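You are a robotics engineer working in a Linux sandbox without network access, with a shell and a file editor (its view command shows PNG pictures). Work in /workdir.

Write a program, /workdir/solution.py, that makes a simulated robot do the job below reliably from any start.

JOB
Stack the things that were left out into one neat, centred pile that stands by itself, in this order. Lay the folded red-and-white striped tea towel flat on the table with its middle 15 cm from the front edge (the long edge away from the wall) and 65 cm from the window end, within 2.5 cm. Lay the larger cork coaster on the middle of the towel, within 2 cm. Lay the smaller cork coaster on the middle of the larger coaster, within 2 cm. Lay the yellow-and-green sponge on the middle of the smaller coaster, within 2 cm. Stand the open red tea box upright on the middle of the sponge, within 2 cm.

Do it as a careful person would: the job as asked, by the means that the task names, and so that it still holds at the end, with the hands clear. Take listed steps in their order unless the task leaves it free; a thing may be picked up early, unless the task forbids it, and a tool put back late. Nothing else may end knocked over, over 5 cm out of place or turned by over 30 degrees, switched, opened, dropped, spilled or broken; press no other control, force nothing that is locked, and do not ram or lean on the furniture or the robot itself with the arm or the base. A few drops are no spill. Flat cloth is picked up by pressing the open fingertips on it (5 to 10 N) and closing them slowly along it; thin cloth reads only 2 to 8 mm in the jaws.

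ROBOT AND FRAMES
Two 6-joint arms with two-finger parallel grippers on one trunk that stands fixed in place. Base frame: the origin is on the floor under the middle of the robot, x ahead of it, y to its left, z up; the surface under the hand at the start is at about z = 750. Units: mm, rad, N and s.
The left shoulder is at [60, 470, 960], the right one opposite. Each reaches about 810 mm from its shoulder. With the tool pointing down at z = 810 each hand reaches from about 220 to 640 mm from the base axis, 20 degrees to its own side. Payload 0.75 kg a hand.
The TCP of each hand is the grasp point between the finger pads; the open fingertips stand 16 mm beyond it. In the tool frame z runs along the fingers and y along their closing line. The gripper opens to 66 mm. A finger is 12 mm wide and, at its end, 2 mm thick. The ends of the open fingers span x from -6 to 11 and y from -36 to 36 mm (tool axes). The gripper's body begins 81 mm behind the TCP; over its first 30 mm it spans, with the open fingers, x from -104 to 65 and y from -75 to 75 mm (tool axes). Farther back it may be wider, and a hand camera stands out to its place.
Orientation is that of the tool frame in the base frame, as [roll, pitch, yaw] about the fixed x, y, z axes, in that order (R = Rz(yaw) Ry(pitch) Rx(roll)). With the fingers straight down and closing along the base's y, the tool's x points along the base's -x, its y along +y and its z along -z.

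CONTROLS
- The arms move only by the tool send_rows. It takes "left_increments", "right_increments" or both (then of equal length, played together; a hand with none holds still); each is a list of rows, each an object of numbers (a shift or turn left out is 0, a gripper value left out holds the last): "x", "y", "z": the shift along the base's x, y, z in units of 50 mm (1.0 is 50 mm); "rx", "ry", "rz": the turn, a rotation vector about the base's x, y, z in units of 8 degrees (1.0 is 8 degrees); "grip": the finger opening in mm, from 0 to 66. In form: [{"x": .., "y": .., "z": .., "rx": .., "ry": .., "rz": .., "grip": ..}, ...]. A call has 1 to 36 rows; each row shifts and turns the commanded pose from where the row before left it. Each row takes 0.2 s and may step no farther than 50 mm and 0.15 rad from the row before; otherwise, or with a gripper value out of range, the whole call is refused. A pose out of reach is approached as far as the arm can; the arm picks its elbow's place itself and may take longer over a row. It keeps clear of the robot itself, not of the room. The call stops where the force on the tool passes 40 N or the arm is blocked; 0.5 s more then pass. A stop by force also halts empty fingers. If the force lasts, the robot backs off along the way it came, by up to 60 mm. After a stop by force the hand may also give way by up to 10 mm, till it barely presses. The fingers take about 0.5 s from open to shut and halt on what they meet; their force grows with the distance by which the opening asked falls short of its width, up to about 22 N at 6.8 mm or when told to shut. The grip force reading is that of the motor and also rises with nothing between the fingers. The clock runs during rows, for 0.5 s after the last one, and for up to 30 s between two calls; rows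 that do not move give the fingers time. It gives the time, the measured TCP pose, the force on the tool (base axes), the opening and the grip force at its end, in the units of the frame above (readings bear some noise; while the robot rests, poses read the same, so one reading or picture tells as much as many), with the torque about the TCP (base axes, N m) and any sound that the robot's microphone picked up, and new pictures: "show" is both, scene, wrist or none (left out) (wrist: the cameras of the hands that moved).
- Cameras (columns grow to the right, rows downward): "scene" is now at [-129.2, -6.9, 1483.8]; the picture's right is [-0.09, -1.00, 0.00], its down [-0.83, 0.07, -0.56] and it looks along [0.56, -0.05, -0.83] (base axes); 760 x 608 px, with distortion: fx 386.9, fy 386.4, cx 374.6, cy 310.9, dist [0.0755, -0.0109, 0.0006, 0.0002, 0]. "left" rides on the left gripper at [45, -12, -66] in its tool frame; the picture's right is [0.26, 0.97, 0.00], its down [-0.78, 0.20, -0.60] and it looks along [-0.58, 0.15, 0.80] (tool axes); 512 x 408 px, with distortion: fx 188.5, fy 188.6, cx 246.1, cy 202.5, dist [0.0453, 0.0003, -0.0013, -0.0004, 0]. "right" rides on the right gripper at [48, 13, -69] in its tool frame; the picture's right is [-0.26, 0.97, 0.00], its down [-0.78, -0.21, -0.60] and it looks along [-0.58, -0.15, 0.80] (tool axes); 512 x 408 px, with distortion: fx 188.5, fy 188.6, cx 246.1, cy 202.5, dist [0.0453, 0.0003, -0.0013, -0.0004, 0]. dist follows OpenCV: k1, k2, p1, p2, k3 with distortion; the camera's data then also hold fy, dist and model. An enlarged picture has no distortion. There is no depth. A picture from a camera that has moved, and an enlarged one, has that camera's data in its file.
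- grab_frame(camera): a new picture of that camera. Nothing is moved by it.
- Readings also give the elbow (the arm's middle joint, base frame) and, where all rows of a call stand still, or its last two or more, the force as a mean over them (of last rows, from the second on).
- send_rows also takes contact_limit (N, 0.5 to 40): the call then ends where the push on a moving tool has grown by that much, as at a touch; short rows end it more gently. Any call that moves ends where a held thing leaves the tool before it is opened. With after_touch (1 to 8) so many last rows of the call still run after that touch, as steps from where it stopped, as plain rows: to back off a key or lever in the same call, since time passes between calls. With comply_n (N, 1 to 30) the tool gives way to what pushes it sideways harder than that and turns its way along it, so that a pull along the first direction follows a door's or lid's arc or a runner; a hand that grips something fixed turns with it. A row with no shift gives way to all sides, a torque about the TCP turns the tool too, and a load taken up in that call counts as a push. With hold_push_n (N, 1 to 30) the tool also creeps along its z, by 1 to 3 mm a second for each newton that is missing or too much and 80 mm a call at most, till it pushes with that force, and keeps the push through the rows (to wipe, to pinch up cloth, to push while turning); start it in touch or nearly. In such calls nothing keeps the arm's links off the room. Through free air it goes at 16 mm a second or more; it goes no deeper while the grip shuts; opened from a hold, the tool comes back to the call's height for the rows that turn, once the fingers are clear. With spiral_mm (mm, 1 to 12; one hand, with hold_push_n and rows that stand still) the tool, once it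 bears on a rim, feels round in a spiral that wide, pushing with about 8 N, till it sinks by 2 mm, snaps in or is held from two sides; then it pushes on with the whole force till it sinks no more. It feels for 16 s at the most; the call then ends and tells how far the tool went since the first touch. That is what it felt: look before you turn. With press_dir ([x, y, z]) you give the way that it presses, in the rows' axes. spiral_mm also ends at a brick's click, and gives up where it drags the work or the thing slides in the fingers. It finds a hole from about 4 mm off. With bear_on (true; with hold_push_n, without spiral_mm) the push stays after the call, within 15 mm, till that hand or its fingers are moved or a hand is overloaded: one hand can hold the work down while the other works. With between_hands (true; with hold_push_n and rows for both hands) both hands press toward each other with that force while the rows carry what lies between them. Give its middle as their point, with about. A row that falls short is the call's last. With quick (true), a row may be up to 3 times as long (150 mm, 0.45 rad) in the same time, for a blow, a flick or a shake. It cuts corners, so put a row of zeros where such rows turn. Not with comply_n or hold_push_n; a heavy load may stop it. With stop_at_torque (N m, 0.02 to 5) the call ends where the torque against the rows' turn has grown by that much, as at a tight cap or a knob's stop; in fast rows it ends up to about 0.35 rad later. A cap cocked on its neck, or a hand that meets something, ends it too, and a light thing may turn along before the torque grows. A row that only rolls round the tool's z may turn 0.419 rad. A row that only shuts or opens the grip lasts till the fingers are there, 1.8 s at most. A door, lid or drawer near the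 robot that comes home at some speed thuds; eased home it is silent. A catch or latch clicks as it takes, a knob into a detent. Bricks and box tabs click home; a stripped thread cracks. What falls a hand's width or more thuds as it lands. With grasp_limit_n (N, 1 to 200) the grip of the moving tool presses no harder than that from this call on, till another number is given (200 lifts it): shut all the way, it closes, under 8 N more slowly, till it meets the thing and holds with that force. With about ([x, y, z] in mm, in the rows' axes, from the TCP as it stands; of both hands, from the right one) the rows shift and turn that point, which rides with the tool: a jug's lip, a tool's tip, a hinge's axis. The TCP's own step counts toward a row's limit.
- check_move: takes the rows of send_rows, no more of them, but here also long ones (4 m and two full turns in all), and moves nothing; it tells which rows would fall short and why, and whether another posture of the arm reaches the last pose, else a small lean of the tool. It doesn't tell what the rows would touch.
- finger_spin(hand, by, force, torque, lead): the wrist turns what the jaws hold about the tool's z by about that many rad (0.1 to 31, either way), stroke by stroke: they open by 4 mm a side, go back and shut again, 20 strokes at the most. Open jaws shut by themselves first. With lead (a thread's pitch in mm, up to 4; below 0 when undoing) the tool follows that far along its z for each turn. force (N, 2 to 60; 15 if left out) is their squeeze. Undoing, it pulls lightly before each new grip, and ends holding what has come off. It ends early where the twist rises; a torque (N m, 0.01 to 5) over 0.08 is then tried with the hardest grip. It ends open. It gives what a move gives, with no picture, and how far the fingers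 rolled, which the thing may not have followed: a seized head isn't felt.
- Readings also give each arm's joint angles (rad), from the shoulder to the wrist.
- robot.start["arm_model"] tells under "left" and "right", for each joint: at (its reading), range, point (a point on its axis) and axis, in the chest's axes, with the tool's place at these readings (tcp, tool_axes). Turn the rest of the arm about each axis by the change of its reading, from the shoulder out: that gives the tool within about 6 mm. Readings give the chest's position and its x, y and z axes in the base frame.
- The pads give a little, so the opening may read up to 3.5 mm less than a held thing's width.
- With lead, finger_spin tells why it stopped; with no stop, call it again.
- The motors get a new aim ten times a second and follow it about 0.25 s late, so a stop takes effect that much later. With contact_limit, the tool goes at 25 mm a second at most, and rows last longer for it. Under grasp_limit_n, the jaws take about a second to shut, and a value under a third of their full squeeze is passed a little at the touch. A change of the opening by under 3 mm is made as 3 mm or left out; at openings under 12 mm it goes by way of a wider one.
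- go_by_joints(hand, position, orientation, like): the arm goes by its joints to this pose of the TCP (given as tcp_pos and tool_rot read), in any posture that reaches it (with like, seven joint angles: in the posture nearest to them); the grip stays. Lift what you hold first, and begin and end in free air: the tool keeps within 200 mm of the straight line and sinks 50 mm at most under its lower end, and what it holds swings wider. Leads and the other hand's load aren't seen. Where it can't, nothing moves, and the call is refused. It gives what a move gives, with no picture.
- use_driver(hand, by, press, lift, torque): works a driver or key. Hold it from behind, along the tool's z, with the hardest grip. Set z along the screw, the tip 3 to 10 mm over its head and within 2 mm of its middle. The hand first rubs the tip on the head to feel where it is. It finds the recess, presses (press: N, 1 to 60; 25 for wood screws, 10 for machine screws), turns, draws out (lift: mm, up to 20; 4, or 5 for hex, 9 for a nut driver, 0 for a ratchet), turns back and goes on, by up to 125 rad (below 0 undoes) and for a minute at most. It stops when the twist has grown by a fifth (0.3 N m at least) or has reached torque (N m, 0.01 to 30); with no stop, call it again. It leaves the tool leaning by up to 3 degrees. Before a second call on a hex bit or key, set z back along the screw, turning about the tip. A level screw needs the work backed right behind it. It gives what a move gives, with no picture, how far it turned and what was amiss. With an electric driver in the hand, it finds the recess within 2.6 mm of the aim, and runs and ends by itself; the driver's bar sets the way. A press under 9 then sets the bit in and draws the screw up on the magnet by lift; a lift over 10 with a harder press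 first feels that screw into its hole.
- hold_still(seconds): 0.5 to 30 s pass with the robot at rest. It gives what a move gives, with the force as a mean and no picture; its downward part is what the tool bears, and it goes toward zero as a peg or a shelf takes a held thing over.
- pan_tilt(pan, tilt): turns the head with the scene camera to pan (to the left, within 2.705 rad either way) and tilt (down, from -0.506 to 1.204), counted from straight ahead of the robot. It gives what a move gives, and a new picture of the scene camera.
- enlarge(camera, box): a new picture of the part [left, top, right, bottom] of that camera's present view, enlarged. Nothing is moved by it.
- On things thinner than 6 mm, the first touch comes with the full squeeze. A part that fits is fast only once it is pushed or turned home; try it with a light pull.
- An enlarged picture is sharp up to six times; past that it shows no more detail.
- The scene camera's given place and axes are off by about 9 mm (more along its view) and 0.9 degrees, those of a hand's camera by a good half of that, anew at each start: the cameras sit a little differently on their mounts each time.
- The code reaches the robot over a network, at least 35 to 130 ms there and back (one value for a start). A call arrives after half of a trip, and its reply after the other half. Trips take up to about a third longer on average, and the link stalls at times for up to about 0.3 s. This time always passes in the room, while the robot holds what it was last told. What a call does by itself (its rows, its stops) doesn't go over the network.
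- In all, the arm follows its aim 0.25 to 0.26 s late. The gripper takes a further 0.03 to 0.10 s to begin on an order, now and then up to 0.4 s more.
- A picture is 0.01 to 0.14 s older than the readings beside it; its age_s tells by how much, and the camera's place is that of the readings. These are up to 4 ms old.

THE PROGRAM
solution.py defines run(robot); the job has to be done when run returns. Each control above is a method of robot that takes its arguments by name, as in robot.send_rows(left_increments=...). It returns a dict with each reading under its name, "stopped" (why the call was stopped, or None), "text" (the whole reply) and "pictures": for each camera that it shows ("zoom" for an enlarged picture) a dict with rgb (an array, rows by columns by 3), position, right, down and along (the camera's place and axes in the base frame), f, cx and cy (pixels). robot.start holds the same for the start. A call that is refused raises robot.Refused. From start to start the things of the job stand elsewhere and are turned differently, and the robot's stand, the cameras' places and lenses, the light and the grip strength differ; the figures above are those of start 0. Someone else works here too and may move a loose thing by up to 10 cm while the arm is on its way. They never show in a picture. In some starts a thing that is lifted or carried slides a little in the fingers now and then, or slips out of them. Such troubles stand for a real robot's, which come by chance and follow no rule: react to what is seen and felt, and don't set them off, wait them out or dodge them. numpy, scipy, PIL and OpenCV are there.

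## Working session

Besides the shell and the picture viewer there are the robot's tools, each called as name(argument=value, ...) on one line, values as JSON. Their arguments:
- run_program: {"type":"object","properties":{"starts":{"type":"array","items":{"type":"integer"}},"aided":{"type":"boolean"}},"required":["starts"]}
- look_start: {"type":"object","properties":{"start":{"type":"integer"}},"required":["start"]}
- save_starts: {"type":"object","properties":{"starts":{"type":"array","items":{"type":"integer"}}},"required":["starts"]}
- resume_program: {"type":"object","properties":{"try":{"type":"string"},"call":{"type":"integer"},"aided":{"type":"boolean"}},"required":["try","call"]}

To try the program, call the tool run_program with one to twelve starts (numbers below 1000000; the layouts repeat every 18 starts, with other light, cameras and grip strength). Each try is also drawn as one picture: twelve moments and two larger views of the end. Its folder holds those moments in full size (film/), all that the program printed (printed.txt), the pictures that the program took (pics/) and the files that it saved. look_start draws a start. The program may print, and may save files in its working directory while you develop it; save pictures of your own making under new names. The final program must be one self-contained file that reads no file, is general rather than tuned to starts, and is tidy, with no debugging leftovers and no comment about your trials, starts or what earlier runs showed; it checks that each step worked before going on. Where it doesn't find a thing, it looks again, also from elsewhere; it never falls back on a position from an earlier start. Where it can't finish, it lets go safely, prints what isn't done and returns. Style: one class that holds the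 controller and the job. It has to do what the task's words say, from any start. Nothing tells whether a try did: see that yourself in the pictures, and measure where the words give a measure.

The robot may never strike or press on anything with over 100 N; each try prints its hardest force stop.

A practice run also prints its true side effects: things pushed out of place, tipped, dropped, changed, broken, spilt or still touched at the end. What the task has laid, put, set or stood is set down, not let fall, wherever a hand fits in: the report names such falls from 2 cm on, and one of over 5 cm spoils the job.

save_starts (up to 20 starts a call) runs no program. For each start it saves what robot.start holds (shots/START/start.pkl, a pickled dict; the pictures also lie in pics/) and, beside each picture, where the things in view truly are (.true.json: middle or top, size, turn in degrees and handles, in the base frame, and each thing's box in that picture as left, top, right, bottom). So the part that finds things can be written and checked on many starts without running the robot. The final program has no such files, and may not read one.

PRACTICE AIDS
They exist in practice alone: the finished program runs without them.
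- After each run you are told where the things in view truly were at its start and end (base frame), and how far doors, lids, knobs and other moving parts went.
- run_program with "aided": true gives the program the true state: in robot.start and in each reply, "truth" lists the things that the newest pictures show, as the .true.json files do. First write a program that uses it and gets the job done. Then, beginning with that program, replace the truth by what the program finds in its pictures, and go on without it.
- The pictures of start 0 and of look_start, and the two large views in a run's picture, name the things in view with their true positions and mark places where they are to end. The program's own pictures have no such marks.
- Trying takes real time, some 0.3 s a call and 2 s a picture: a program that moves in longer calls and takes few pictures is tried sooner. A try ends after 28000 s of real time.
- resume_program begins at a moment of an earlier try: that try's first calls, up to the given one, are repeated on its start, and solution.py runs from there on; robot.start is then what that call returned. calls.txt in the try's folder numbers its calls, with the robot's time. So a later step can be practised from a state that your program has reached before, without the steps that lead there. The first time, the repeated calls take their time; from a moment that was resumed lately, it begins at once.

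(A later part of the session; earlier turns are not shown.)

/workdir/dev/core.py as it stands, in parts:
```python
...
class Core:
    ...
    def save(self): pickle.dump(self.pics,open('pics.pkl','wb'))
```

```bash
cd /workdir; sed -n 840,1242p dev/final.py
```

```text
    # ------------------------------------------------------------ carrying

    def take_hold(self, hand):
        self.holder, self.trail = hand, []
        self.check_hold(hand)

    def in_hand(self, hand, seen):
        """How a thing sits in the hand."""
        tip, rot = self.pose(hand)
        return Record(at=rot.T @ (seen.at - tip), rot=rot.T @ seen.rot)

    def carry(self, hand, kind, held, spin=0.):
        """Carries the held thing low over the table, forth or back first, and lifts it only beside the pile.

        On the way it is turned by half of spin; the hand's orientation for the whole turn is returned.
        """
        tip, rot = self.pose(hand)
        (x, y, z), target = tip + rot @ held.at, self.top()
        side, high = np.clip(y, target[1] - 190, target[1] + 190), target[2] + kind.half + 26
        if side == y:
            way = [(x, y, high), (target[0], y, high)]
        else:
            way = [(x, y, z + 28), (target[0], y, z + 28), (target[0], side, z + 28), (target[0], side, high)]
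        for leg, place in enumerate(way):
            turned = turn(UP * spin / 2 * min(leg, 1)) @ rot
            self.move(hand, place - turned @ held.at, turned, step=12., free=False)
        return turn(UP * spin) @ rot

    def watch(self, hand, kind, held, freedom=1.):
        """How the thing sits in the hand now, as far as the scene camera can tell."""
        tip, rot = self.pose(hand)
        rise, *tilt = freedom * np.array(kind.play)
        seen = self.measure(kind, tip + rot @ held.at, rot @ held.rot, 44., rise, tilt, least=.3)
        return self.in_hand(hand, seen) if seen else held

    def lower(self, hand, kind, held, rot, normal, gaps, azimuth=None):
        """Lowers the held thing on to the pile by way of the gaps, correcting for how it sits."""
        for gap in gaps:
            rot = onto((rot @ held.rot)[:, 2], normal) @ rot
            if azimuth is not None:
                rot = turn(UP * wrap(azimuth - bearing((rot @ held.rot)[:, 0]), kind.period)) @ rot
            tip = self.top() + (depth(kind, rot @ held.rot) + gap) * UP - rot @ held.at
            if gap == gaps[-1]:
                self.move(hand, tip, rot, step=4., free=False)
            else:
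                self.settle(hand, tip, rot, 2.5)
                held = self.watch(hand, kind, held, 1. if gap == gaps[0] else .3)
        return held

    # ------------------------------------------------------------ coasters

    def pinch_coaster(self, hand, coaster, azimuth, opening):
        """Takes a coaster by a free part of its rim, with the fingers nearly in its plane, and lifts it."""
        normal = coaster.rot[:, 2]
        rot, inward = onto(UP, normal) @ rim_tool(hand, azimuth, 20 * DEG), onto(UP, normal) @ heading(azimuth)
        self.swing_to(hand, at_height(coaster.at - 110 * inward + 60 * normal, 960), rot)
        self.grip(hand, opening)
        for back, up, span in ((105, 50, 63.), (72, 10, 14.), (58, 3, 10.)):
            self.settle(hand, coaster.at - back * inward + up * normal, rot, span / 4, step=12.)
            self.hand_look(hand, COASTER, coaster, span)
        self.settle(hand, coaster.at - 40.5 * inward + .5 * normal, rot, 2., step=6.)
        self.grip(hand, *(width for width in (50, 38, 28, 20, 14, 0) if width < opening), wait=4, grasp_limit_n=200)
        self.take_hold(hand)
        self.underway = True
        self.move(hand, self.pose(hand)[0] + 50 * at_height(normal, 1), rot, step=10., free=False)
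        return Record(at=41 * UP, rot=onto(UP, LEFT * SIDE[hand]))

    def set_down_coaster(self, hand, held, azimuth):
        """Lays the pinched coaster on the pile far rim first and draws the fingers out from it."""
        inward, rot = heading(azimuth), rim_tool(hand, azimuth, 24 * DEG)
        self.lower(hand, COASTER, held, rot, turn(24 * DEG * np.cross(UP, inward)) @ UP, (90, 14, -3))
        tip, rot = self.pose(hand)
        self.holder, self.underway = None, False
        self.move(hand, tip + 6 * inward, rot, count=15, grip=60, free=False)
        self.move(hand, tip - 25 * inward + 3 * UP, rot, step=5., free=False)
        self.move(hand, tip - 35 * inward + 70 * UP, rot, grip=OPEN)
        self.swing_to(hand, tip - 35 * inward + 170 * UP, rim_tool(hand, azimuth, 50 * DEG))

    def lay_coaster(self, coaster):
        """Takes a coaster from the stand whose top it overhangs, or from where it has fallen."""
        if coaster.at[2] < RAISED:
            return self.lay_fallen_coaster(coaster)
        held = self.pinch_coaster('left', coaster, bearing(coaster.at - SHOULDER['left']) - 13 * DEG, OPEN)
        rot = rim_tool('left', -50 * DEG, 24 * DEG)
        self.move('left', at_height(self.top(), self.pose('left')[0][2] - 20) - rot @ held.at, rot, free=False)
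        self.set_down_coaster('left', held, -50 * DEG)

    # ------------------------------------------------------------ fallen coasters

    def lay_leaning_coaster(self, coaster, posts):
        """Pinches a coaster that leans on a stand by its side, with the hand that has room there."""
        normal, frame = coaster.rot[:, 2], onto(UP, coaster.rot[:, 2])

        def ease_of_pinch(hand, aside):
            azimuth = bearing(normal) + aside * DEG
            tips = [coaster.at + frame @ (up * UP - back * heading(azimuth)) for back, up in ((41, 0), (105, 50))]
            room = room_for(hand, tips, frame @ rim_tool(hand, azimuth, 20 * DEG), posts)
            return room, room - abs(abs(aside) - 20 - .6 * tilt_of(coaster) / DEG) / 5

        def ease_of_laying(azimuth):
            tips = [self.top() - 37 * heading(azimuth) + 20 * UP]
            return room_for(hand, tips, rim_tool(hand, azimuth, 24 * DEG), posts) + abs(azimuth)

        hand, aside = max(product(SIDE, range(-78, 79, 6)), key=lambda way: ease_of_pinch(*way)[1])
        if ease_of_pinch(hand, aside)[0] < -8:
            raise RuntimeError('the hands have no room at the coaster')
        azimuth = max(SIDE[hand] * DEG * np.array([5, 20, 35, 50]), key=ease_of_laying)
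        held = self.pinch_coaster(hand, coaster, bearing(normal) + aside * DEG, 26.)
        tip, rot = self.pose(hand)
        self.swing_to(hand, at_height(tip, 980), rot)
        self.swing_to(hand, self.top() - 37 * heading(azimuth) + 190 * UP, rim_tool(hand, azimuth, 24 * DEG))
        self.set_down_coaster(hand, held, azimuth)

    def under_towel(self, point, margin):
        """Whether a point on the table is covered by the towel or within a margin of it."""
        towel = self.pile[0][1]
        beyond = np.abs((point - towel.at) @ towel.rot)[:2] - 78
        return point[2] < towel.at[2] and np.linalg.norm(np.maximum(beyond, 0)) < margin

    def point_at(self, hand, coaster, spot, rot, lookout):
        """Brings the shut fingers to just above a spot at a flat coaster, seen first from above the lookout."""
        under = [body(COASTER, seen) for _, seen in self.pile[1:] if apart(seen.at, coaster.at) < 60]
        cork = variant(COASTER, shape=(np.vstack([body(COASTER, coaster)] + under) - coaster.at) @ coaster.rot)
        self.swing_to(hand, self.in_reach(hand, lookout + 170 * UP, rot), rot)
        self.move(hand, self.in_reach(hand, lookout + 125 * UP, rot), rot, grip=OPEN)
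        self.hand_look(hand, cork, coaster, 42.)
        self.grip(hand, 0, grasp_limit_n=200)
        self.settle(hand, lookout + 40 * UP, rot, 4., step=12.)
        self.hand_look(hand, cork, coaster, 14.)
        self.settle(hand, spot + 16 * UP, rot, 2.5, step=8.)

    def best_clasp(self, coaster, posts):
        """For each hand, its way outward from the coaster and how it leans; nothing if they have no room.

        The hands must be nearly level with each other, clear of the posts and near enough to press.
        """
        def leans(hand, angle):
            outward = heading((angle - 90 * SIDE[hand]) * DEG)
            slope = abs(outward @ coaster.rot[:, 2])
            tips = [place + 55 * outward for place in (coaster.at, self.top())]
            if self.under_towel(coaster.at + 62 * onto(UP, coaster.rot[:, 2]) @ outward, 8):
                return
            for out, back in product((12, 22, 32), (0, 12, 24)):
                rot = Rotation.from_euler('xyz', [SIDE[hand] * out, -back, angle], True).as_matrix() @ DOWN
                yield Record(outward=outward, rot=rot, out=out, room=room_for(hand, tips, rot, posts, .955),
                             strain=(abs(out - 24) + back + abs(angle) / 2 + 100 * slope) / 30)

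        pairs = [(left, right) for angle in range(-60, 46, 15)
                 for left, right in product(leans('left', angle), leans('right', angle)) if left.out + right.out > 40]
        best = max((pair for pair in pairs if min(lean.room for lean in pair) > 0), default=(),
                   key=lambda pair: min(lean.room for lean in pair) - sum(lean.strain for lean in pair))
        return dict(zip(SIDE, best))

    def best_push(self, coaster, posts):
        """A hand, its orientation and its way for pushing a coaster to where it can be clasped, or else nearer."""
        pushers = list(product(SIDE, [tool(azimuth * DEG, pitch * DEG) for pitch in (75, 62)
                                      for azimuth in (0, -20, 20, -40, 40, -60, 60)]))
        options = []
        for angle, length in product(range(0, 360, 15), (30, 55, 80, 105)):
            way = heading(angle * DEG)
            end, tips = coaster.at + length * way, [coaster.at + k * way for k in (-66, length - 52)]
            if self.under_towel(end, 50) or end[0] < min(coaster.at[0], self.goal[0] - FROM_FRONT + 50) or any(
                    apart(spot, post) < min(apart(coaster.at, post), 95)
                    for spot in ((coaster.at + end) / 2, end) for post in posts):
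                continue
            room, hand, rot = max(((room_for(hand, tips, rot, posts), hand, rot) for hand, rot in pushers),
                                  key=lambda pusher: pusher[0])
            if room > 0:
                rooms = [lean.room for lean in self.best_clasp(Record(at=end, rot=np.eye(3)), posts).values()]
                merit = min(room, *rooms) - length / 40 if rooms else room - apart(end, self.goal)
                options.append((merit, hand, rot, *tips))
        if not options:
            raise RuntimeError('the hands have no room at the coaster')
        return max(options, key=lambda option: option[0])[1:]

    def make_room(self, coaster, posts):
        """Slides the towel out of the way or, once that is done, pushes the coaster by its rim."""
        towel, aside = self.pile[0][1], self.goal + [-30, 100, 0]
        if apart(towel.at, aside) > 30:
            return self.slide_towel(towel, aside)
        hand, rot, start, end = self.best_push(coaster, posts)
        self.point_at(hand, coaster, start, rot, coaster.at - 30 * heading(bearing(rot[:, 2])))
        self.touch_down(hand, start, rot)
        self.move_both({hand: end - start}, 4.)
        self.move_both({hand: 8 * unit(start - end) + 30 * UP}, 6.)

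    def touch_down(self, hand, spot, rot):
        """Lowers the fingertips past a spot till they barely press on what is under it."""
        for deep in (4, 7, 10, 13):
            self.move(hand, spot - deep * UP, rot, step=4., free=False)
            if self.pose(hand)[0][2] > spot[2] - deep + 2:
                break

    def clasp_lag(self, clasp):
        """How far what lies between the hands keeps them from where they are told to be."""
        return sum((self.tcp(hand)[0] - self.wish[hand][0]) @ lean.outward for hand, lean in clasp.items())

    def between_hands(self):
        return np.mean([self.pose(hand)[0] for hand in SIDE], 0)

    def clasp_coaster(self, coaster, clasp):
        """Sets the shut fingers of both hands down beside a coaster and moves them in till its rim halts them."""
        rims = {hand: coaster.at + 62 * onto(UP, coaster.rot[:, 2]) @ lean.outward for hand, lean in clasp.items()}
        for hand, lean in clasp.items():
            self.point_at(hand, coaster, rims[hand], lean.rot, rims[hand])
        for hand, lean in clasp.items():
            self.touch_down(hand, rims[hand], lean.rot)
        lag = np.inf
        for inward in [11] + [1.5] * 10:
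            self.move_both({hand: -inward * lean.outward for hand, lean in clasp.items()}, 3.)
            before, lag = lag, self.clasp_lag(clasp)
            if lag > max(7.5, before + 1.5):
                return
        raise RuntimeError('the coaster is not between the hands')

    def lay_flat_coaster(self, coaster, posts):
        """Lifts a coaster that has no free rim between both hands, levels it and lays it on the pile.

        If it is centred on the other one already, that comes along, and both go to the towel's middle.
        """
        freedom = 4., (8, 8)
        if apart(coaster.at, self.top()) < BORNE:
            coaster, freedom = Record(at=at_height(coaster.at, self.top()[2] + COASTER.half), rot=np.eye(3)), ()
        coaster = self.measure(COASTER, coaster.at, coaster.rot, 12., *freedom, least=.2) or coaster
        clasp = self.best_clasp(coaster, posts)
        if not clasp:
            return self.make_room(coaster, posts)
        self.clasp_coaster(coaster, clasp)
        place = self.top() if apart(coaster.at, self.top()) > CENTRED else at_height(self.pile[0][1].at, self.top()[2])
        rise, lift = (coaster.at - self.between_hands())[2], max((place - coaster.at)[2], 0) + 22
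        self.move_both({hand: UP * (lift - 50 * onto(UP, coaster.rot[:, 2])[2] @ lean.outward)
                        for hand, lean in clasp.items()}, 6.)
        for gap in (21, 8):
            if self.clasp_lag(clasp) < 4.5:
                raise RuntimeError('the coaster has not come along')
            self.move_both(dict.fromkeys(SIDE, place + (gap - rise) * UP - self.between_hands()), 6.)
        self.move_both({hand: 22 * lean.outward for hand, lean in clasp.items()}, 4.)
        self.underway = False

    def lay_fallen_coaster(self, coaster):
        """Lays a coaster from where it lies, after a look at the pile's coaster, which its fall may have shifted."""
        box = self.find(BOX)
        posts = self.stands + [box.at + k * lengthwise(box) + BOX.half * UP for k in (-40, 0, 40)]
        posts += [sponge.at + SPONGE.half * UP for sponge in self.search(SPONGE, 1)]
        if apart(coaster.at, self.top()) > BORNE:
            self.underway = True
            for kind, lower in self.pile[1:]:
                seen = self.measure(kind, lower.at, span=44., least=.35, others=[(kind, coaster)])
                self.pile[1] = kind, seen or lower
        (self.lay_leaning_coaster if tilt_of(coaster) > STEEP else self.lay_flat_coaster)(coaster, posts)

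    # ------------------------------------------------------------ sponge

    def best_corner(self, sponge):
        """A top corner of the sponge and the tool's orientation for it.

        Best is one that faces the robot and the pile, within reach and clear of the coasters' stands.
        """
        options = []
        for signs in np.array([[1, 1, 0], [1, -1, 0], [-1, 1, 0], [-1, -1, 0]]):
            corner = sponge.at + sponge.rot @ (signs * [48, 33, 0]) + SPONGE.half * UP
            inward = heading(bearing(-sponge.rot @ signs))
            crowded = any(apart(corner, stand) < 130 for stand in self.stands)
            for pitch in (76, 64, 52):
                rot = tool(bearing(inward), pitch * DEG)
                far = stretch('left', corner + 26 * inward + 50 * UP - rot @ TIP, rot) > .97
                options.append((pitch + inward @ [40, 12, 0] - 200 * crowded - 400 * far, corner, inward, rot))
        return max(options, key=lambda option: option[0])[1:]

    def take_sponge(self, sponge):
        """Pinches the sponge across a corner, as it is as wide as the open jaws."""
        corner, inward, rot = self.best_corner(sponge)
        self.swing_to('left', self.in_reach('left', corner + 150 * UP, rot), rot)
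        self.grip('left', OPEN)
        for up, span in ((50, 56.), (12, 14.)):
            self.settle('left', corner + 20 * inward + up * UP, rot, span / 4)
            self.hand_look('left', SPONGE, sponge, span)
        self.settle('left', corner + 20 * inward - 24 * UP, rot, 2.5, step=6.)
        self.move('left', corner + 26 * inward - 24 * UP, rot, step=4., free=False)
        self.grip('left', 50, 38)
        if self.squeeze('left') < 2.8:
            self.grip('left', 33)
        self.take_hold('left')
        return self.in_hand('left', sponge)

    def release_sponge(self, held):
        """Backs out of the sponge's corner and sees that it doesn't cling to a finger."""
        self.holder = None
        tip, rot = self.pose('left')
        outward = -heading(bearing(rot[:, 2]))
        for _ in range(3):
            self.grip('left', 46, 56, OPEN)
            lying = self.measure(SPONGE, self.top() + SPONGE.half * UP, rot @ held.rot, least=.25)
            self.move('left', tip + 14 * outward + 3 * UP, rot, step=4., free=False)
            self.move('left', tip + 22 * outward + 22 * UP, rot, step=6., free=False)
            again = lying and self.measure(SPONGE, lying.at, lying.rot, least=.25)
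            if not lying or (again and apart(again.at, lying.at) < 9):
                return
            self.move('left', tip + 14 * outward, rot, step=6., free=False)
            self.move('left', tip, rot, step=4., free=False)
            self.grip('left', 50)
        raise RuntimeError('the sponge clings to a finger')

    def lay_sponge(self, sponge):
        """Lays the sponge along the table, turned so that the hand ends on its own side of the pile."""
        held = self.take_sponge(sponge)
        azimuth = bearing(self.pose('left')[1][:, 2])
        spin = wrap(azimuth - bearing(sponge.rot[:, 0]), 180 * DEG) - 90 * DEG - azimuth
        rot = self.carry('left', SPONGE, held, spin)
        self.release_sponge(self.lower('left', SPONGE, held, rot, UP, (26, 12, 2), 90 * DEG))

    # ------------------------------------------------------------ tea box

    def aim_right_hand(self, rot):
        """Learns where the right hand really is from one look at the sponge on the pile."""
        above = self.top() + [-10, -70, 170]
        self.swing_to('right', self.in_reach('right', above, rot), rot)
        if self.right_aim is None:
            self.move('right', self.top() + [0, -25, 70], rot, grip=OPEN)
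            self.hand_look('right', *self.pile[-1], 56.)
            self.right_aim = self.skew['right'], self.offset['right']
            self.move('right', self.in_reach('right', above, rot), rot)
        self.skew['right'], self.offset['right'] = self.right_aim

    def lay_box(self, box):
        """Carries the open box by its near wall and stands it along the sponge."""
        along = lengthwise(box)
        rot = tool(bearing(along), 62 * DEG)
        wall = box.at - 28 * np.cross(along, UP) + BOX.half * UP
        self.aim_right_hand(rot)
        self.move('right', self.in_reach('right', wall + 100 * UP, rot), rot, step=30.)
        self.move('right', wall + 50 * UP, rot, grip=42)
        self.settle('right', wall + 18 * UP, rot, 2.5)
        self.confirm(BOX, box, 6)
        self.move('right', wall - 22 * UP, rot, step=6., free=False)
        self.grip('right', 0, wait=7, grasp_limit_n=10)
        self.take_hold('right')
        held = self.in_hand('right', box)
        rot = self.carry('right', BOX, held)
        self.lower('right', BOX, held, rot, UP, (26, 9, -3), bearing(self.pile[-1][1].rot[:, 0]))
        self.holder = None
        self.grip('right', 16, 23, 30)
        tip, rot = self.pose('right')
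        self.move('right', tip + 60 * UP, rot, step=6., free=False)

    # ------------------------------------------------------------ the job

    def let_go(self):
        """Puts back what a hand still holds, the way it came, and takes the hands away."""
        holder, self.holder = self.holder, None
        if holder and self.holds(holder):
            for tip, rot in reversed(self.trail):
                self.move(holder, tip, rot, step=10., free=False)
            self.grip(holder, min(self.opening(holder) + 25, OPEN))
        for hand in sorted(SIDE, key=lambda hand: -self.pose(hand)[0][2]):
            tip, rot = self.pose(hand)
            if tip[2] < 920:
                self.move(hand, self.in_reach(hand, tip - 45 * rot[:, 2], rot), rot, step=8., free=False)
            self.park(hand)

    def stack(self, kind, lay):
        """Lays a thing on the pile, and anew until it is seen to lie centred there.

        A low pile that has been shifted is drawn back by its towel.
        """
        seen = astray = None
        for _ in range(TRIES):
            try:
                if astray:
                    self.slide_towel(self.pile[0][1], self.goal)
                else:
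                    lay(seen or self.find(kind))
            except RuntimeError as trouble:
                print('Looking again, as %s.' % trouble)
            self.let_go()
            astray = (kind is COASTER or kind is SPONGE) and self.follow_towel() > CENTRED + 5 and not self.underway
            seen = self.goal is not None and self.on_pile(kind)
            unsettled = kind is COASTER and (self.underway or apart(self.top(), self.pile[0][1].at) > CENTRED + 5)
            if seen and apart(seen.at, self.top()) < CENTRED and not unsettled and not astray:
                self.pile.append((kind, seen))
                return
        raise RuntimeError('the %s does not come to its place' % kind.name)

    def run(self):
        ways = [self.lay_towel, self.lay_coaster, self.lay_coaster, self.lay_sponge, self.lay_box]
        try:
            self.calibrate()
            for kind, lay in zip(ORDER, ways):
                self.stack(kind, lay)
            if self.follow_towel() > CENTRED + 10:
                raise RuntimeError('the pile has shifted from its place')
            print('The pile stands.')
        except RuntimeError as trouble:
            with suppress(RuntimeError):
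                self.let_go()
            print('Not done, as %s.' % trouble)
            for kind in ORDER[len(self.pile):]:
                print('Not in its place: %s.' % kind.name)


def run(robot):
    PileJob(robot).run()
```

```bash
cd /workdir; sed -n 95,230p runs/067_start101/calls.txt | cut -c1-130 | paste - - | head -70; ls runs/067_start101/pics | grep png | tr '\n' ' '
```

```text
95 130.2 s pan_tilt	96 130.4 s enlarge
97 130.5 s enlarge	98 130.6 s enlarge
99 130.7 s enlarge	100 131.8 s pan_tilt
101 132.5 s enlarge	102 134.3 s go_by_joints
103 135.7 s send_rows	104 138.0 s send_rows
105 138.1 s grab_frame	106 139.7 s send_rows
107 139.8 s grab_frame	108 142.1 s send_rows
109 143.4 s send_rows	110 145.9 s send_rows
111 147.1 s send_rows	112 147.7 s send_rows
113 148.7 s send_rows	114 150.6 s send_rows
115 155.6 s send_rows	116 158.8 s send_rows
117 160.1 s send_rows	118 161.4 s send_rows
119 162.6 s send_rows	120 162.6 s enlarge
121 164.3 s send_rows	122 165.6 s send_rows
123 166.8 s send_rows	124 168.1 s send_rows
125 168.1 s enlarge	126 169.7 s send_rows
127 171.7 s send_rows	128 171.7 s enlarge
129 173.6 s send_rows	130 175.7 s send_rows
131 175.8 s enlarge	132 178.0 s send_rows
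133 180.1 s send_rows	134 181.8 s go_by_joints
135 181.9 s enlarge	136 183.1 s pan_tilt
137 184.2 s enlarge	138 184.4 s enlarge
139 186.4 s go_by_joints	140 187.8 s send_rows
141 187.8 s grab_frame	142 189.9 s send_rows
143 192.0 s send_rows	144 195.2 s send_rows
145 195.2 s enlarge	146 196.8 s send_rows
147 196.9 s enlarge	148 198.7 s send_rows
149 200.0 s send_rows	150 200.9 s go_by_joints
151 203.1 s send_rows	152 204.4 s send_rows
153 206.0 s go_by_joints	154 206.0 s enlarge
155 207.2 s pan_tilt	156 207.9 s enlarge
157 208.0 s enlarge	158 209.2 s pan_tilt
159 209.8 s enlarge	160 210.9 s pan_tilt
161 211.5 s enlarge	162 212.9 s pan_tilt
163 213.6 s enlarge	164 215.2 s pan_tilt
165 215.8 s enlarge	166 217.2 s pan_tilt
167 219.2 s go_by_joints	168 220.6 s send_rows
169 222.9 s send_rows	170 223.0 s grab_frame
171 224.6 s send_rows	172 225.8 s send_rows
173 225.8 s grab_frame	174 228.2 s send_rows
175 229.4 s send_rows	176 230.6 s send_rows
177 231.9 s send_rows	178 233.9 s send_rows
179 235.8 s send_rows	180 240.0 s send_rows
181 244.1 s send_rows	182 244.2 s enlarge
183 245.6 s send_rows	184 246.8 s send_rows
185 247.9 s send_rows	186 248.0 s enlarge
187 249.7 s send_rows	188 251.4 s send_rows
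189 251.4 s enlarge	190 253.3 s send_rows
191 255.1 s send_rows	192 255.1 s enlarge
193 257.3 s send_rows	194 259.1 s send_rows
195 261.5 s go_by_joints	196 261.5 s enlarge
197 261.7 s enlarge	198 262.9 s pan_tilt
199 264.7 s enlarge	200 266.4 s go_by_joints
201 268.6 s send_rows	202 268.6 s grab_frame
203 270.9 s send_rows	204 273.8 s send_rows
205 275.4 s send_rows	206 276.9 s send_rows
207 277.0 s enlarge	208 279.4 s send_rows
209 283.0 s send_rows	210 284.5 s send_rows
211 286.5 s send_rows	212 290.0 s send_rows
213 292.0 s send_rows	214 295.6 s send_rows
215 295.6 s enlarge	216 297.1 s send_rows
217 298.2 s send_rows	218 298.2 s enlarge
219 300.1 s send_rows	220 302.1 s send_rows
221 305.2 s send_rows	222 306.9 s go_by_joints
223 307.0 s enlarge	224 307.2 s enlarge
000_left.png 000_right.png 000_scene.png 001_left.png 003_left.png 004_right.png 006_right.png 007_scene.png 008_scene.png 009_zoom.png 010_scene.png 011_zoom.png 012_zoom.png 014_left.png 016_zoom.png 020_zoom.png 025_zoom.png 026_scene.png 027_zoom.png 031_zoom.png 035_zoom.png 043_zoom.png 044_scene.png 045_zoom.png 046_zoom.png 051_left.png 053_left.png 055_left.png 063_zoom.png 065_zoom.png 075_zoom.png 076_zoom.png 077_scene.png 078_zoom.png 083_left.png 085_left.png 087_left.png 100_zoom.png 102_zoom.png 111_zoom.png 112_scene.png 113_zoom.png 114_zoom.png 115_zoom.png 116_zoom.png 117_scene.png 118_zoom.png 122_left.png 125_left.png 140_zoom.png 146_zoom.png 149_zoom.png 153_zoom.png 157_zoom.png 158_scene.png 159_zoom.png 160_zoom.png 163_left.png 168_zoom.png 170_zoom.png 178_zoom.png 179_scene.png 180_zoom.png 181_zoom.png 182_scene.png 183_zoom.png 184_scene.png 185_zoom.png 186_scene.png 187_zoom.png 188_scene.png 189_zoom.png 190_scene.png 194_left.png 197_left.png 208_zoom.png 212_zoom.png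 215_zoom.png 218_zoom.png 223_zoom.png 224_zoom.png 225_scene.png 226_zoom.png 229_right.png 235_zoom.png 244_zoom.png 247_zoom.png 252_zoom.png 253_zoom.png 
```

```bash
cd /workdir; cat > /tmp/sheet.py <<'E'
import sys
from PIL import Image, ImageDraw
run=sys.argv[1]; cols=int(sys.argv[2]); w=int(sys.argv[3]); names=sys.argv[4:]
ims=[]
for n in names:
    im=Image.open(f'/workdir/runs/{run}/pics/{n}.png').convert('RGB'); im=im.resize((w,int(w*im.height/im.width)))
    ImageDraw.Draw(im).text((4,4),n,fill=(0,255,0)); ims.append(im)
h=max(i.height for i in ims); rows=(len(ims)+cols-1)//cols
S=Image.new('RGB',(cols*w,rows*h))
for k,i in enumerate(ims): S.paste(i,((k%cols)*w,(k//cols)*h))
S.save('/workdir/pics/s.png')
E
python3 /tmp/sheet.py 067_start101 4 380 116_zoom 140_zoom 146_zoom 149_zoom 153_zoom 157_zoom 159_zoom 160_zoom 163_left 168_zoom 170_zoom 178_zoom 180_zoom 208_zoom 212_zoom 215_zoom 218_zoom 223_zoom 224_zoom 253_zoom
```

```text
(no output)
```

View /workdir/pics/s.png

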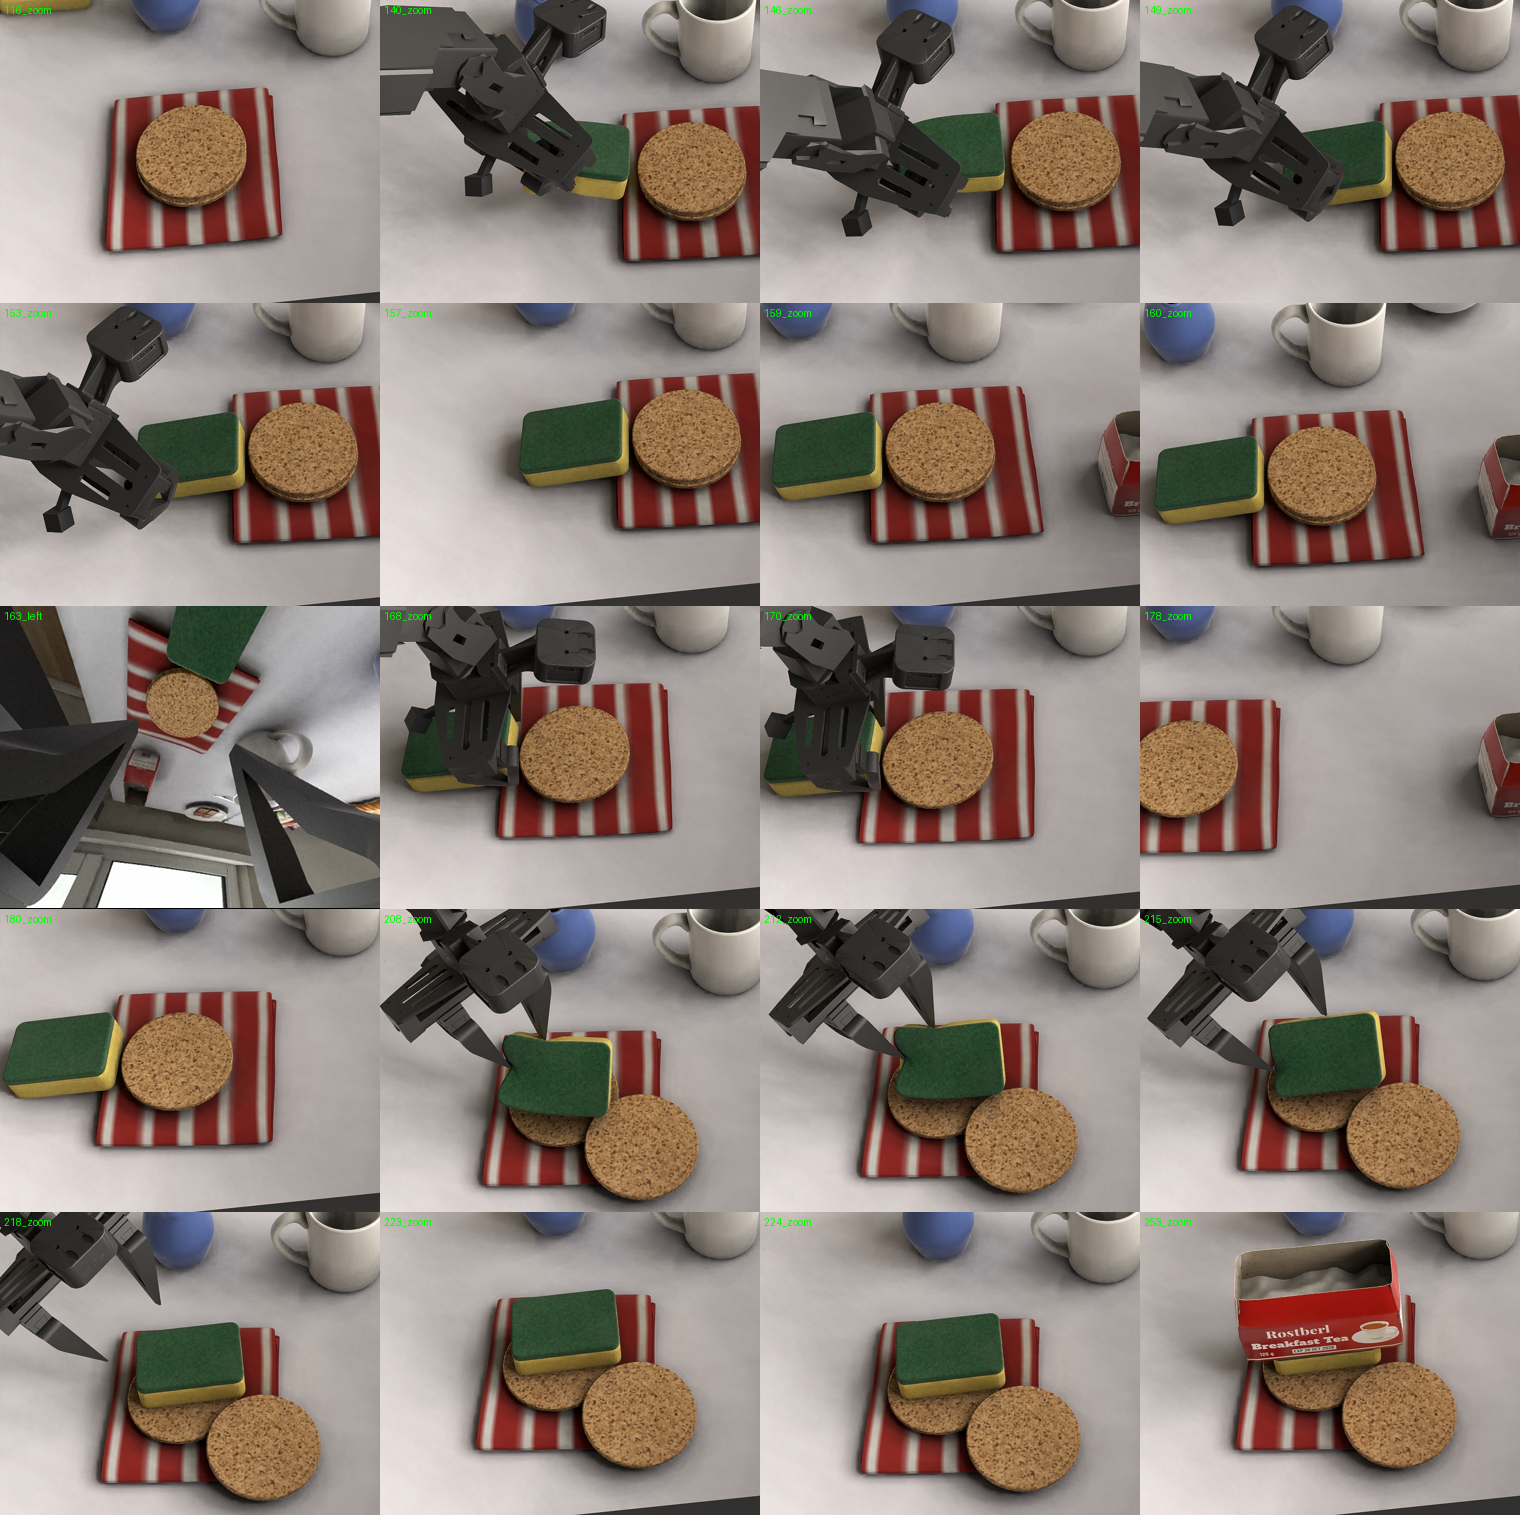

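```bash
cd /workdir; python3 /tmp/sheet.py 067_start101 4 380 011_zoom 012_zoom 014_left 016_zoom 020_zoom 025_zoom 027_zoom 117_scene 122_left 125_left 181_zoom 189_zoom 194_left 197_left 208_zoom 190_scene; sed -n 1,40p runs/067_start101/calls.txt | paste - - - - | cut -c1-160; cat dev/tail.py
```

```text
1 0.1 s grab_frame	2 1.5 s go_by_joints	3 1.6 s grab_frame	4 1.7 s grab_frame
5 3.4 s go_by_joints	6 3.4 s grab_frame	7 4.6 s pan_tilt	8 5.7 s pan_tilt
9 6.8 s enlarge	10 7.9 s pan_tilt	11 9.2 s enlarge	12 9.6 s enlarge
13 11.0 s go_by_joints	14 11.1 s grab_frame	15 12.6 s go_by_joints	16 12.7 s enlarge
17 14.4 s go_by_joints	18 16.7 s send_rows	19 16.8 s enlarge	20 19.0 s send_rows
21 21.0 s send_rows	22 22.4 s go_by_joints	23 22.4 s enlarge	24 23.6 s pan_tilt
25 25.2 s enlarge	26 26.8 s go_by_joints	27 29.2 s send_rows	28 29.2 s enlarge
29 31.5 s send_rows	30 36.6 s send_rows	31 36.7 s enlarge	32 38.5 s send_rows
33 39.9 s send_rows	34 40.8 s go_by_joints	35 43.0 s send_rows	36 44.5 s send_rows
37 46.2 s go_by_joints	38 46.2 s enlarge	39 47.5 s pan_tilt	40 47.7 s enlarge


# ======== development tail (not part of the final program) ========
import re, pickle, traceback, time
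np.set_printoptions(precision=1, suppress=True, linewidth=200)
_LOG, _VIEWS, _T = [], [], {}
def _say(*a): _LOG.append(re.sub(r'\[ +', '[', re.sub(' +', ' ', ' '.join(str(x) for x in a))))
_fit, _make, _edge = fit, make_view, table_edge
def make_view(p):
    v = _make(p); v.no = len(_VIEWS); _VIEWS.append(dict(picture=p, fits=[], state=_T.get('state'), truth=_T.get('truth'), call=_T.get('n'))); return v
def fit(view, mask, parts, at, rot, *a, **k):
    r = _fit(view, mask, parts, at, rot, *a, **k); V = _VIEWS[view.no]
    V['blind'] = np.packbits(view.blind > 0); V['cam'] = (view.position, view.axes)
    V['fits'].append(dict(px=[outline(view, r.at + p @ r.rot.T)[1] for p in parts], at=r.at, rot=r.rot, at0=at, rot0=rot, support=r.support, share=r.share)); return r
def table_edge(*a, **k):
    r = _edge(*a, **k); _say('   edge', r.at, r.normal * 100); return r
def _brief(x):
    if isinstance(x, Record):
        if hasattr(x, 'name'): return x.name
        if hasattr(x, 'no'): return 'view%d' % x.no
        if hasattr(x, 'at'): return '<%s yaw %.0f tilt %.1f%s>' % (x.at, bearing(x.rot[:, 0]) / DEG, np.arccos(np.clip(x.rot[2, 2], -1, 1)) / DEG, ' sup %.2f sh %.2f' % (x.support, x.share) if hasattr(x, 'share') else '')
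    if isinstance(x, np.ndarray) and x.ndim == 2: return 'R'
    if isinstance(x, dict): return ' '.join('%s out %s z %s w %.0f' % (h[0], l.outward[:2], l.rot[:, 2] * 100, l.room) for h, l in x.items())
    if isinstance(x, list): return '[' + ', '.join(_brief(y) for y in x) + ']'
    return str(x)
def _true(kind, near):
    c = [t for t in _T.get('truth') or [] if kind.name in t['name']]
    if not c: return ''
    t = min(c, key=lambda t: np.linalg.norm(np.array(t['centre']) - near)); return 'TRUE %s yaw %s tilt %s' % (t['centre'], t.get('yaw'), t.get('tilt'))
def _wrap(name):
    f = getattr(PileJob, name)
    def g(self, *a, **k):
        if name.startswith(('lay_', 'recentre', 'take_s', 'pinch', 'slide', 'let_go', 'lower', 'clasp', 'make_room', 'point_at', 'set_down', 'release')): _say('==', name, *map(_brief, [x for x in a[:3] if not isinstance(x, list)]))
        try: r = f(self, *a, **k)
        except Exception as e:
            if not getattr(e, 'told', 0): _say('!!', name, repr(e)); e.told = 1
            raise
        if name in ('move', 'swing_to', 'grip'):
            h = a[0]; _say('  #%d' % _T['n'], name, h[0], self.pose(h)[0], '' if name == 'grip' else self.pose(h)[0] - a[1], 'F', np.round(self.state[h + '_wrist_force']), 'op', self.opening(h), self.state[h + '_grasp_force'], np.round(self.joints(h) / DEG).astype(int))
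        elif name == 'move_both':
            for h in SIDE: _say('  #%d' % _T['n'], 'both', h[0], self.pose(h)[0], self.tcp(h)[0] - self.wish[h][0], 'F', np.round(self.state[h + '_wrist_force']))
        elif name == 'measure': _say(' v%d measure' % (len(_VIEWS) - 1), a[0].name, 'exp', a[1], _brief(r), _true(a[0], a[1]))
        elif name == 'hand_look': F = _VIEWS[-1]['fits'][-1]; _say(' v%d look' % (len(_VIEWS) - 1), a[1].name, 'off', self.offset[a[0]], 'skew', turn_of(self.skew[a[0]]) / DEG, 'sup %.2f sh %.2f' % (F['support'], F['share']), 'mount %.2f' % self.mount[a[0]].share, self.mount[a[0]].at)
        elif name == 'calibrate': _say('head', turn_of(self.head_turn) / DEG * 10, self.head_shift)
        elif name in ('find_goal', 'watch'): _say('  ', name, _brief(r))
        elif name == 'measure_fallen': _say('  ', name, _brief(a[0]), '->', r and '%s n %s hover %.0f' % (r.at, r.rot[:, 2] * 100, self.hover(r)))
        return r
    setattr(PileJob, name, g)
for _n in [n for n in vars(PileJob) if n in ('move', 'swing_to', 'grip', 'measure', 'hand_look', 'hand_view', 'calibrate', 'find_goal', 'watch', 'slide_towel', 'let_go', 'lower') or n.startswith(('lay_', 'recentre', 'take_s', 'pinch', 'clasp_c', 'move_both', 'make_room', 'point_at', 'set_down', 'release', 'measure_fallen'))]: _wrap(_n)
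_call = PileJob.call
def _logged(self, control, **k):
    r = _call(self, control, **k); _T['n'] = _T.get('n', 0) + 1; _T['state'] = {k: v for k, v in self.state.items() if k not in ('pictures', 'text', 'truth', 'arm_model')}
    if r.get('pictures'): _T['truth'] = r.get('truth')
    if r.get('stopped'): _say('  STOP', r['stopped'][:75], '|', r['text'][:0])
    if 'out of reach' in r.get('text', ''): _say('  STOP short', [l[:150] for l in r['text'].split('\n') if 'out of reach' in l])
    if 'sound' in r and r['sound']: _say('  SOUND', r['sound'])
    return r
PileJob.call = _logged
def run(robot):
    job = PileJob(robot)
    try: (EXPERIMENT if 'EXPERIMENT' in globals() else PileJob.run)(job)
    except Exception: _say(traceback.format_exc()); print(traceback.format_exc()[-400:])
    finally:
        _say('t', job.state['t']); open('log.txt', 'w').write('\n'.join(_LOG) + '\n')
        for V in _VIEWS: V['picture'] = dict(V['picture'], rgb=cv2.imencode('.png', V['picture']['rgb'])[1])
        pickle.dump(_VIEWS, open('views.pkl', 'wb'))
```

View /workdir/pics/s.png

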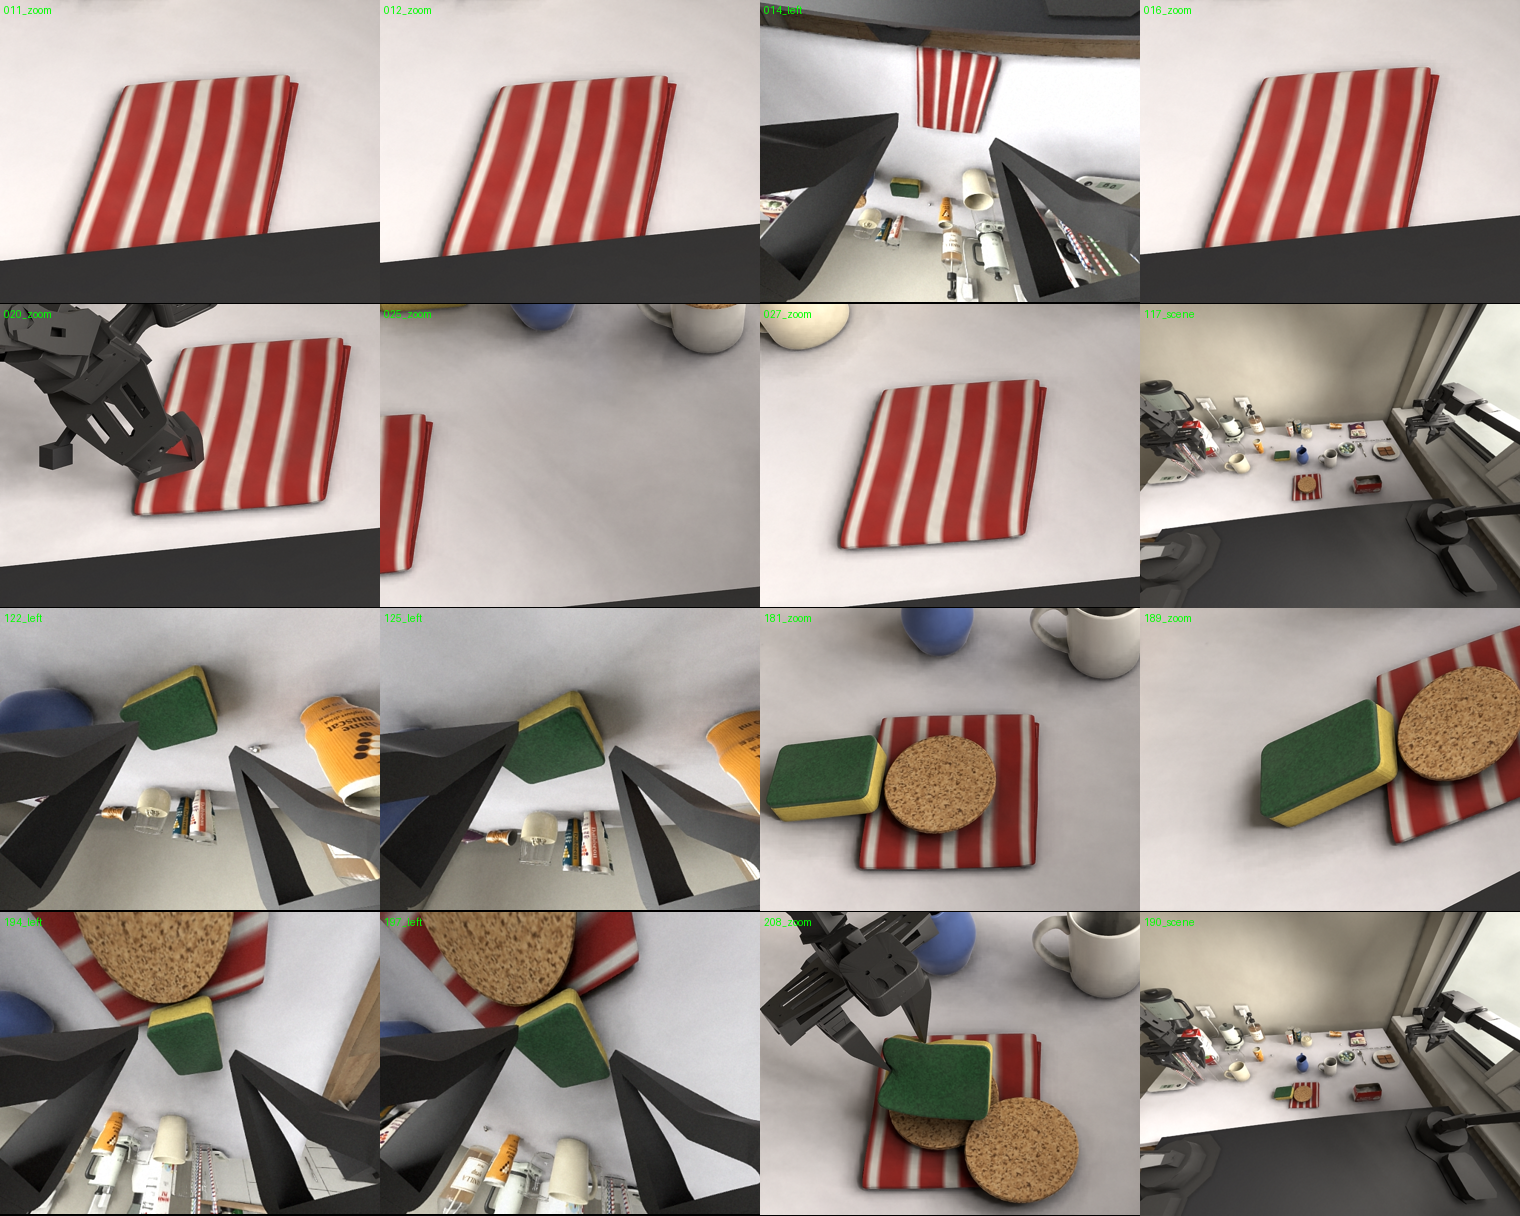

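```bash
cd /workdir; cat dev/x5b.py; cat dev/mk.py; python3 /tmp/sheet.py 067_start101 2 740 140_zoom 146_zoom 149_zoom 208_zoom
```

```text
def EXPERIMENT(job):
    job.let_go()
    for h in SIDE: job.grip(h, OPEN)
    job.calibrate()
    towel = job.find(TOWEL); job.goal = at_height(towel.at, TABLE); job.pile = [(TOWEL, towel)]
    x0 = round((towel.at[0] - 150) / 50) * 50
    T = [np.array(t['centre']) for t in _T['truth'] if 'towel' in t['name']][0]; d = at_height(towel.at - T, 0)
    job.stands = [np.array([x0 + 300, -100, 848.]) + d, np.array([x0 + 350, 70, 853.]) + d]
    job.survey()
    C = [np.array(t['centre'], float) for t in _T['truth'] if 'coaster' in t['name']]
    if not any(c[2] > 840 for c in C): job.pile.append((COASTER, Record(at=at_height(towel.at, 770.), rot=np.eye(3))))
    job.underway = True
    first, find = [job.on_pile(COASTER)], job.find
    job.find = lambda kind: first.pop() if kind is COASTER and first and first[0] else find(kind)
    try:
        job.stack(COASTER, job.lay_coaster); print('laid')
    except RuntimeError as e: print('FAILED', e)
import sys
s=open('/workdir/dev/final.py').read()
if 'clean' not in sys.argv:
    s+=open('/workdir/dev/tail.py').read()
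    for f in sys.argv[1:]: s+='\n'+open(f).read()
open('/workdir/solution.py','w').write(s); compile(s,'solution.py','exec')
```

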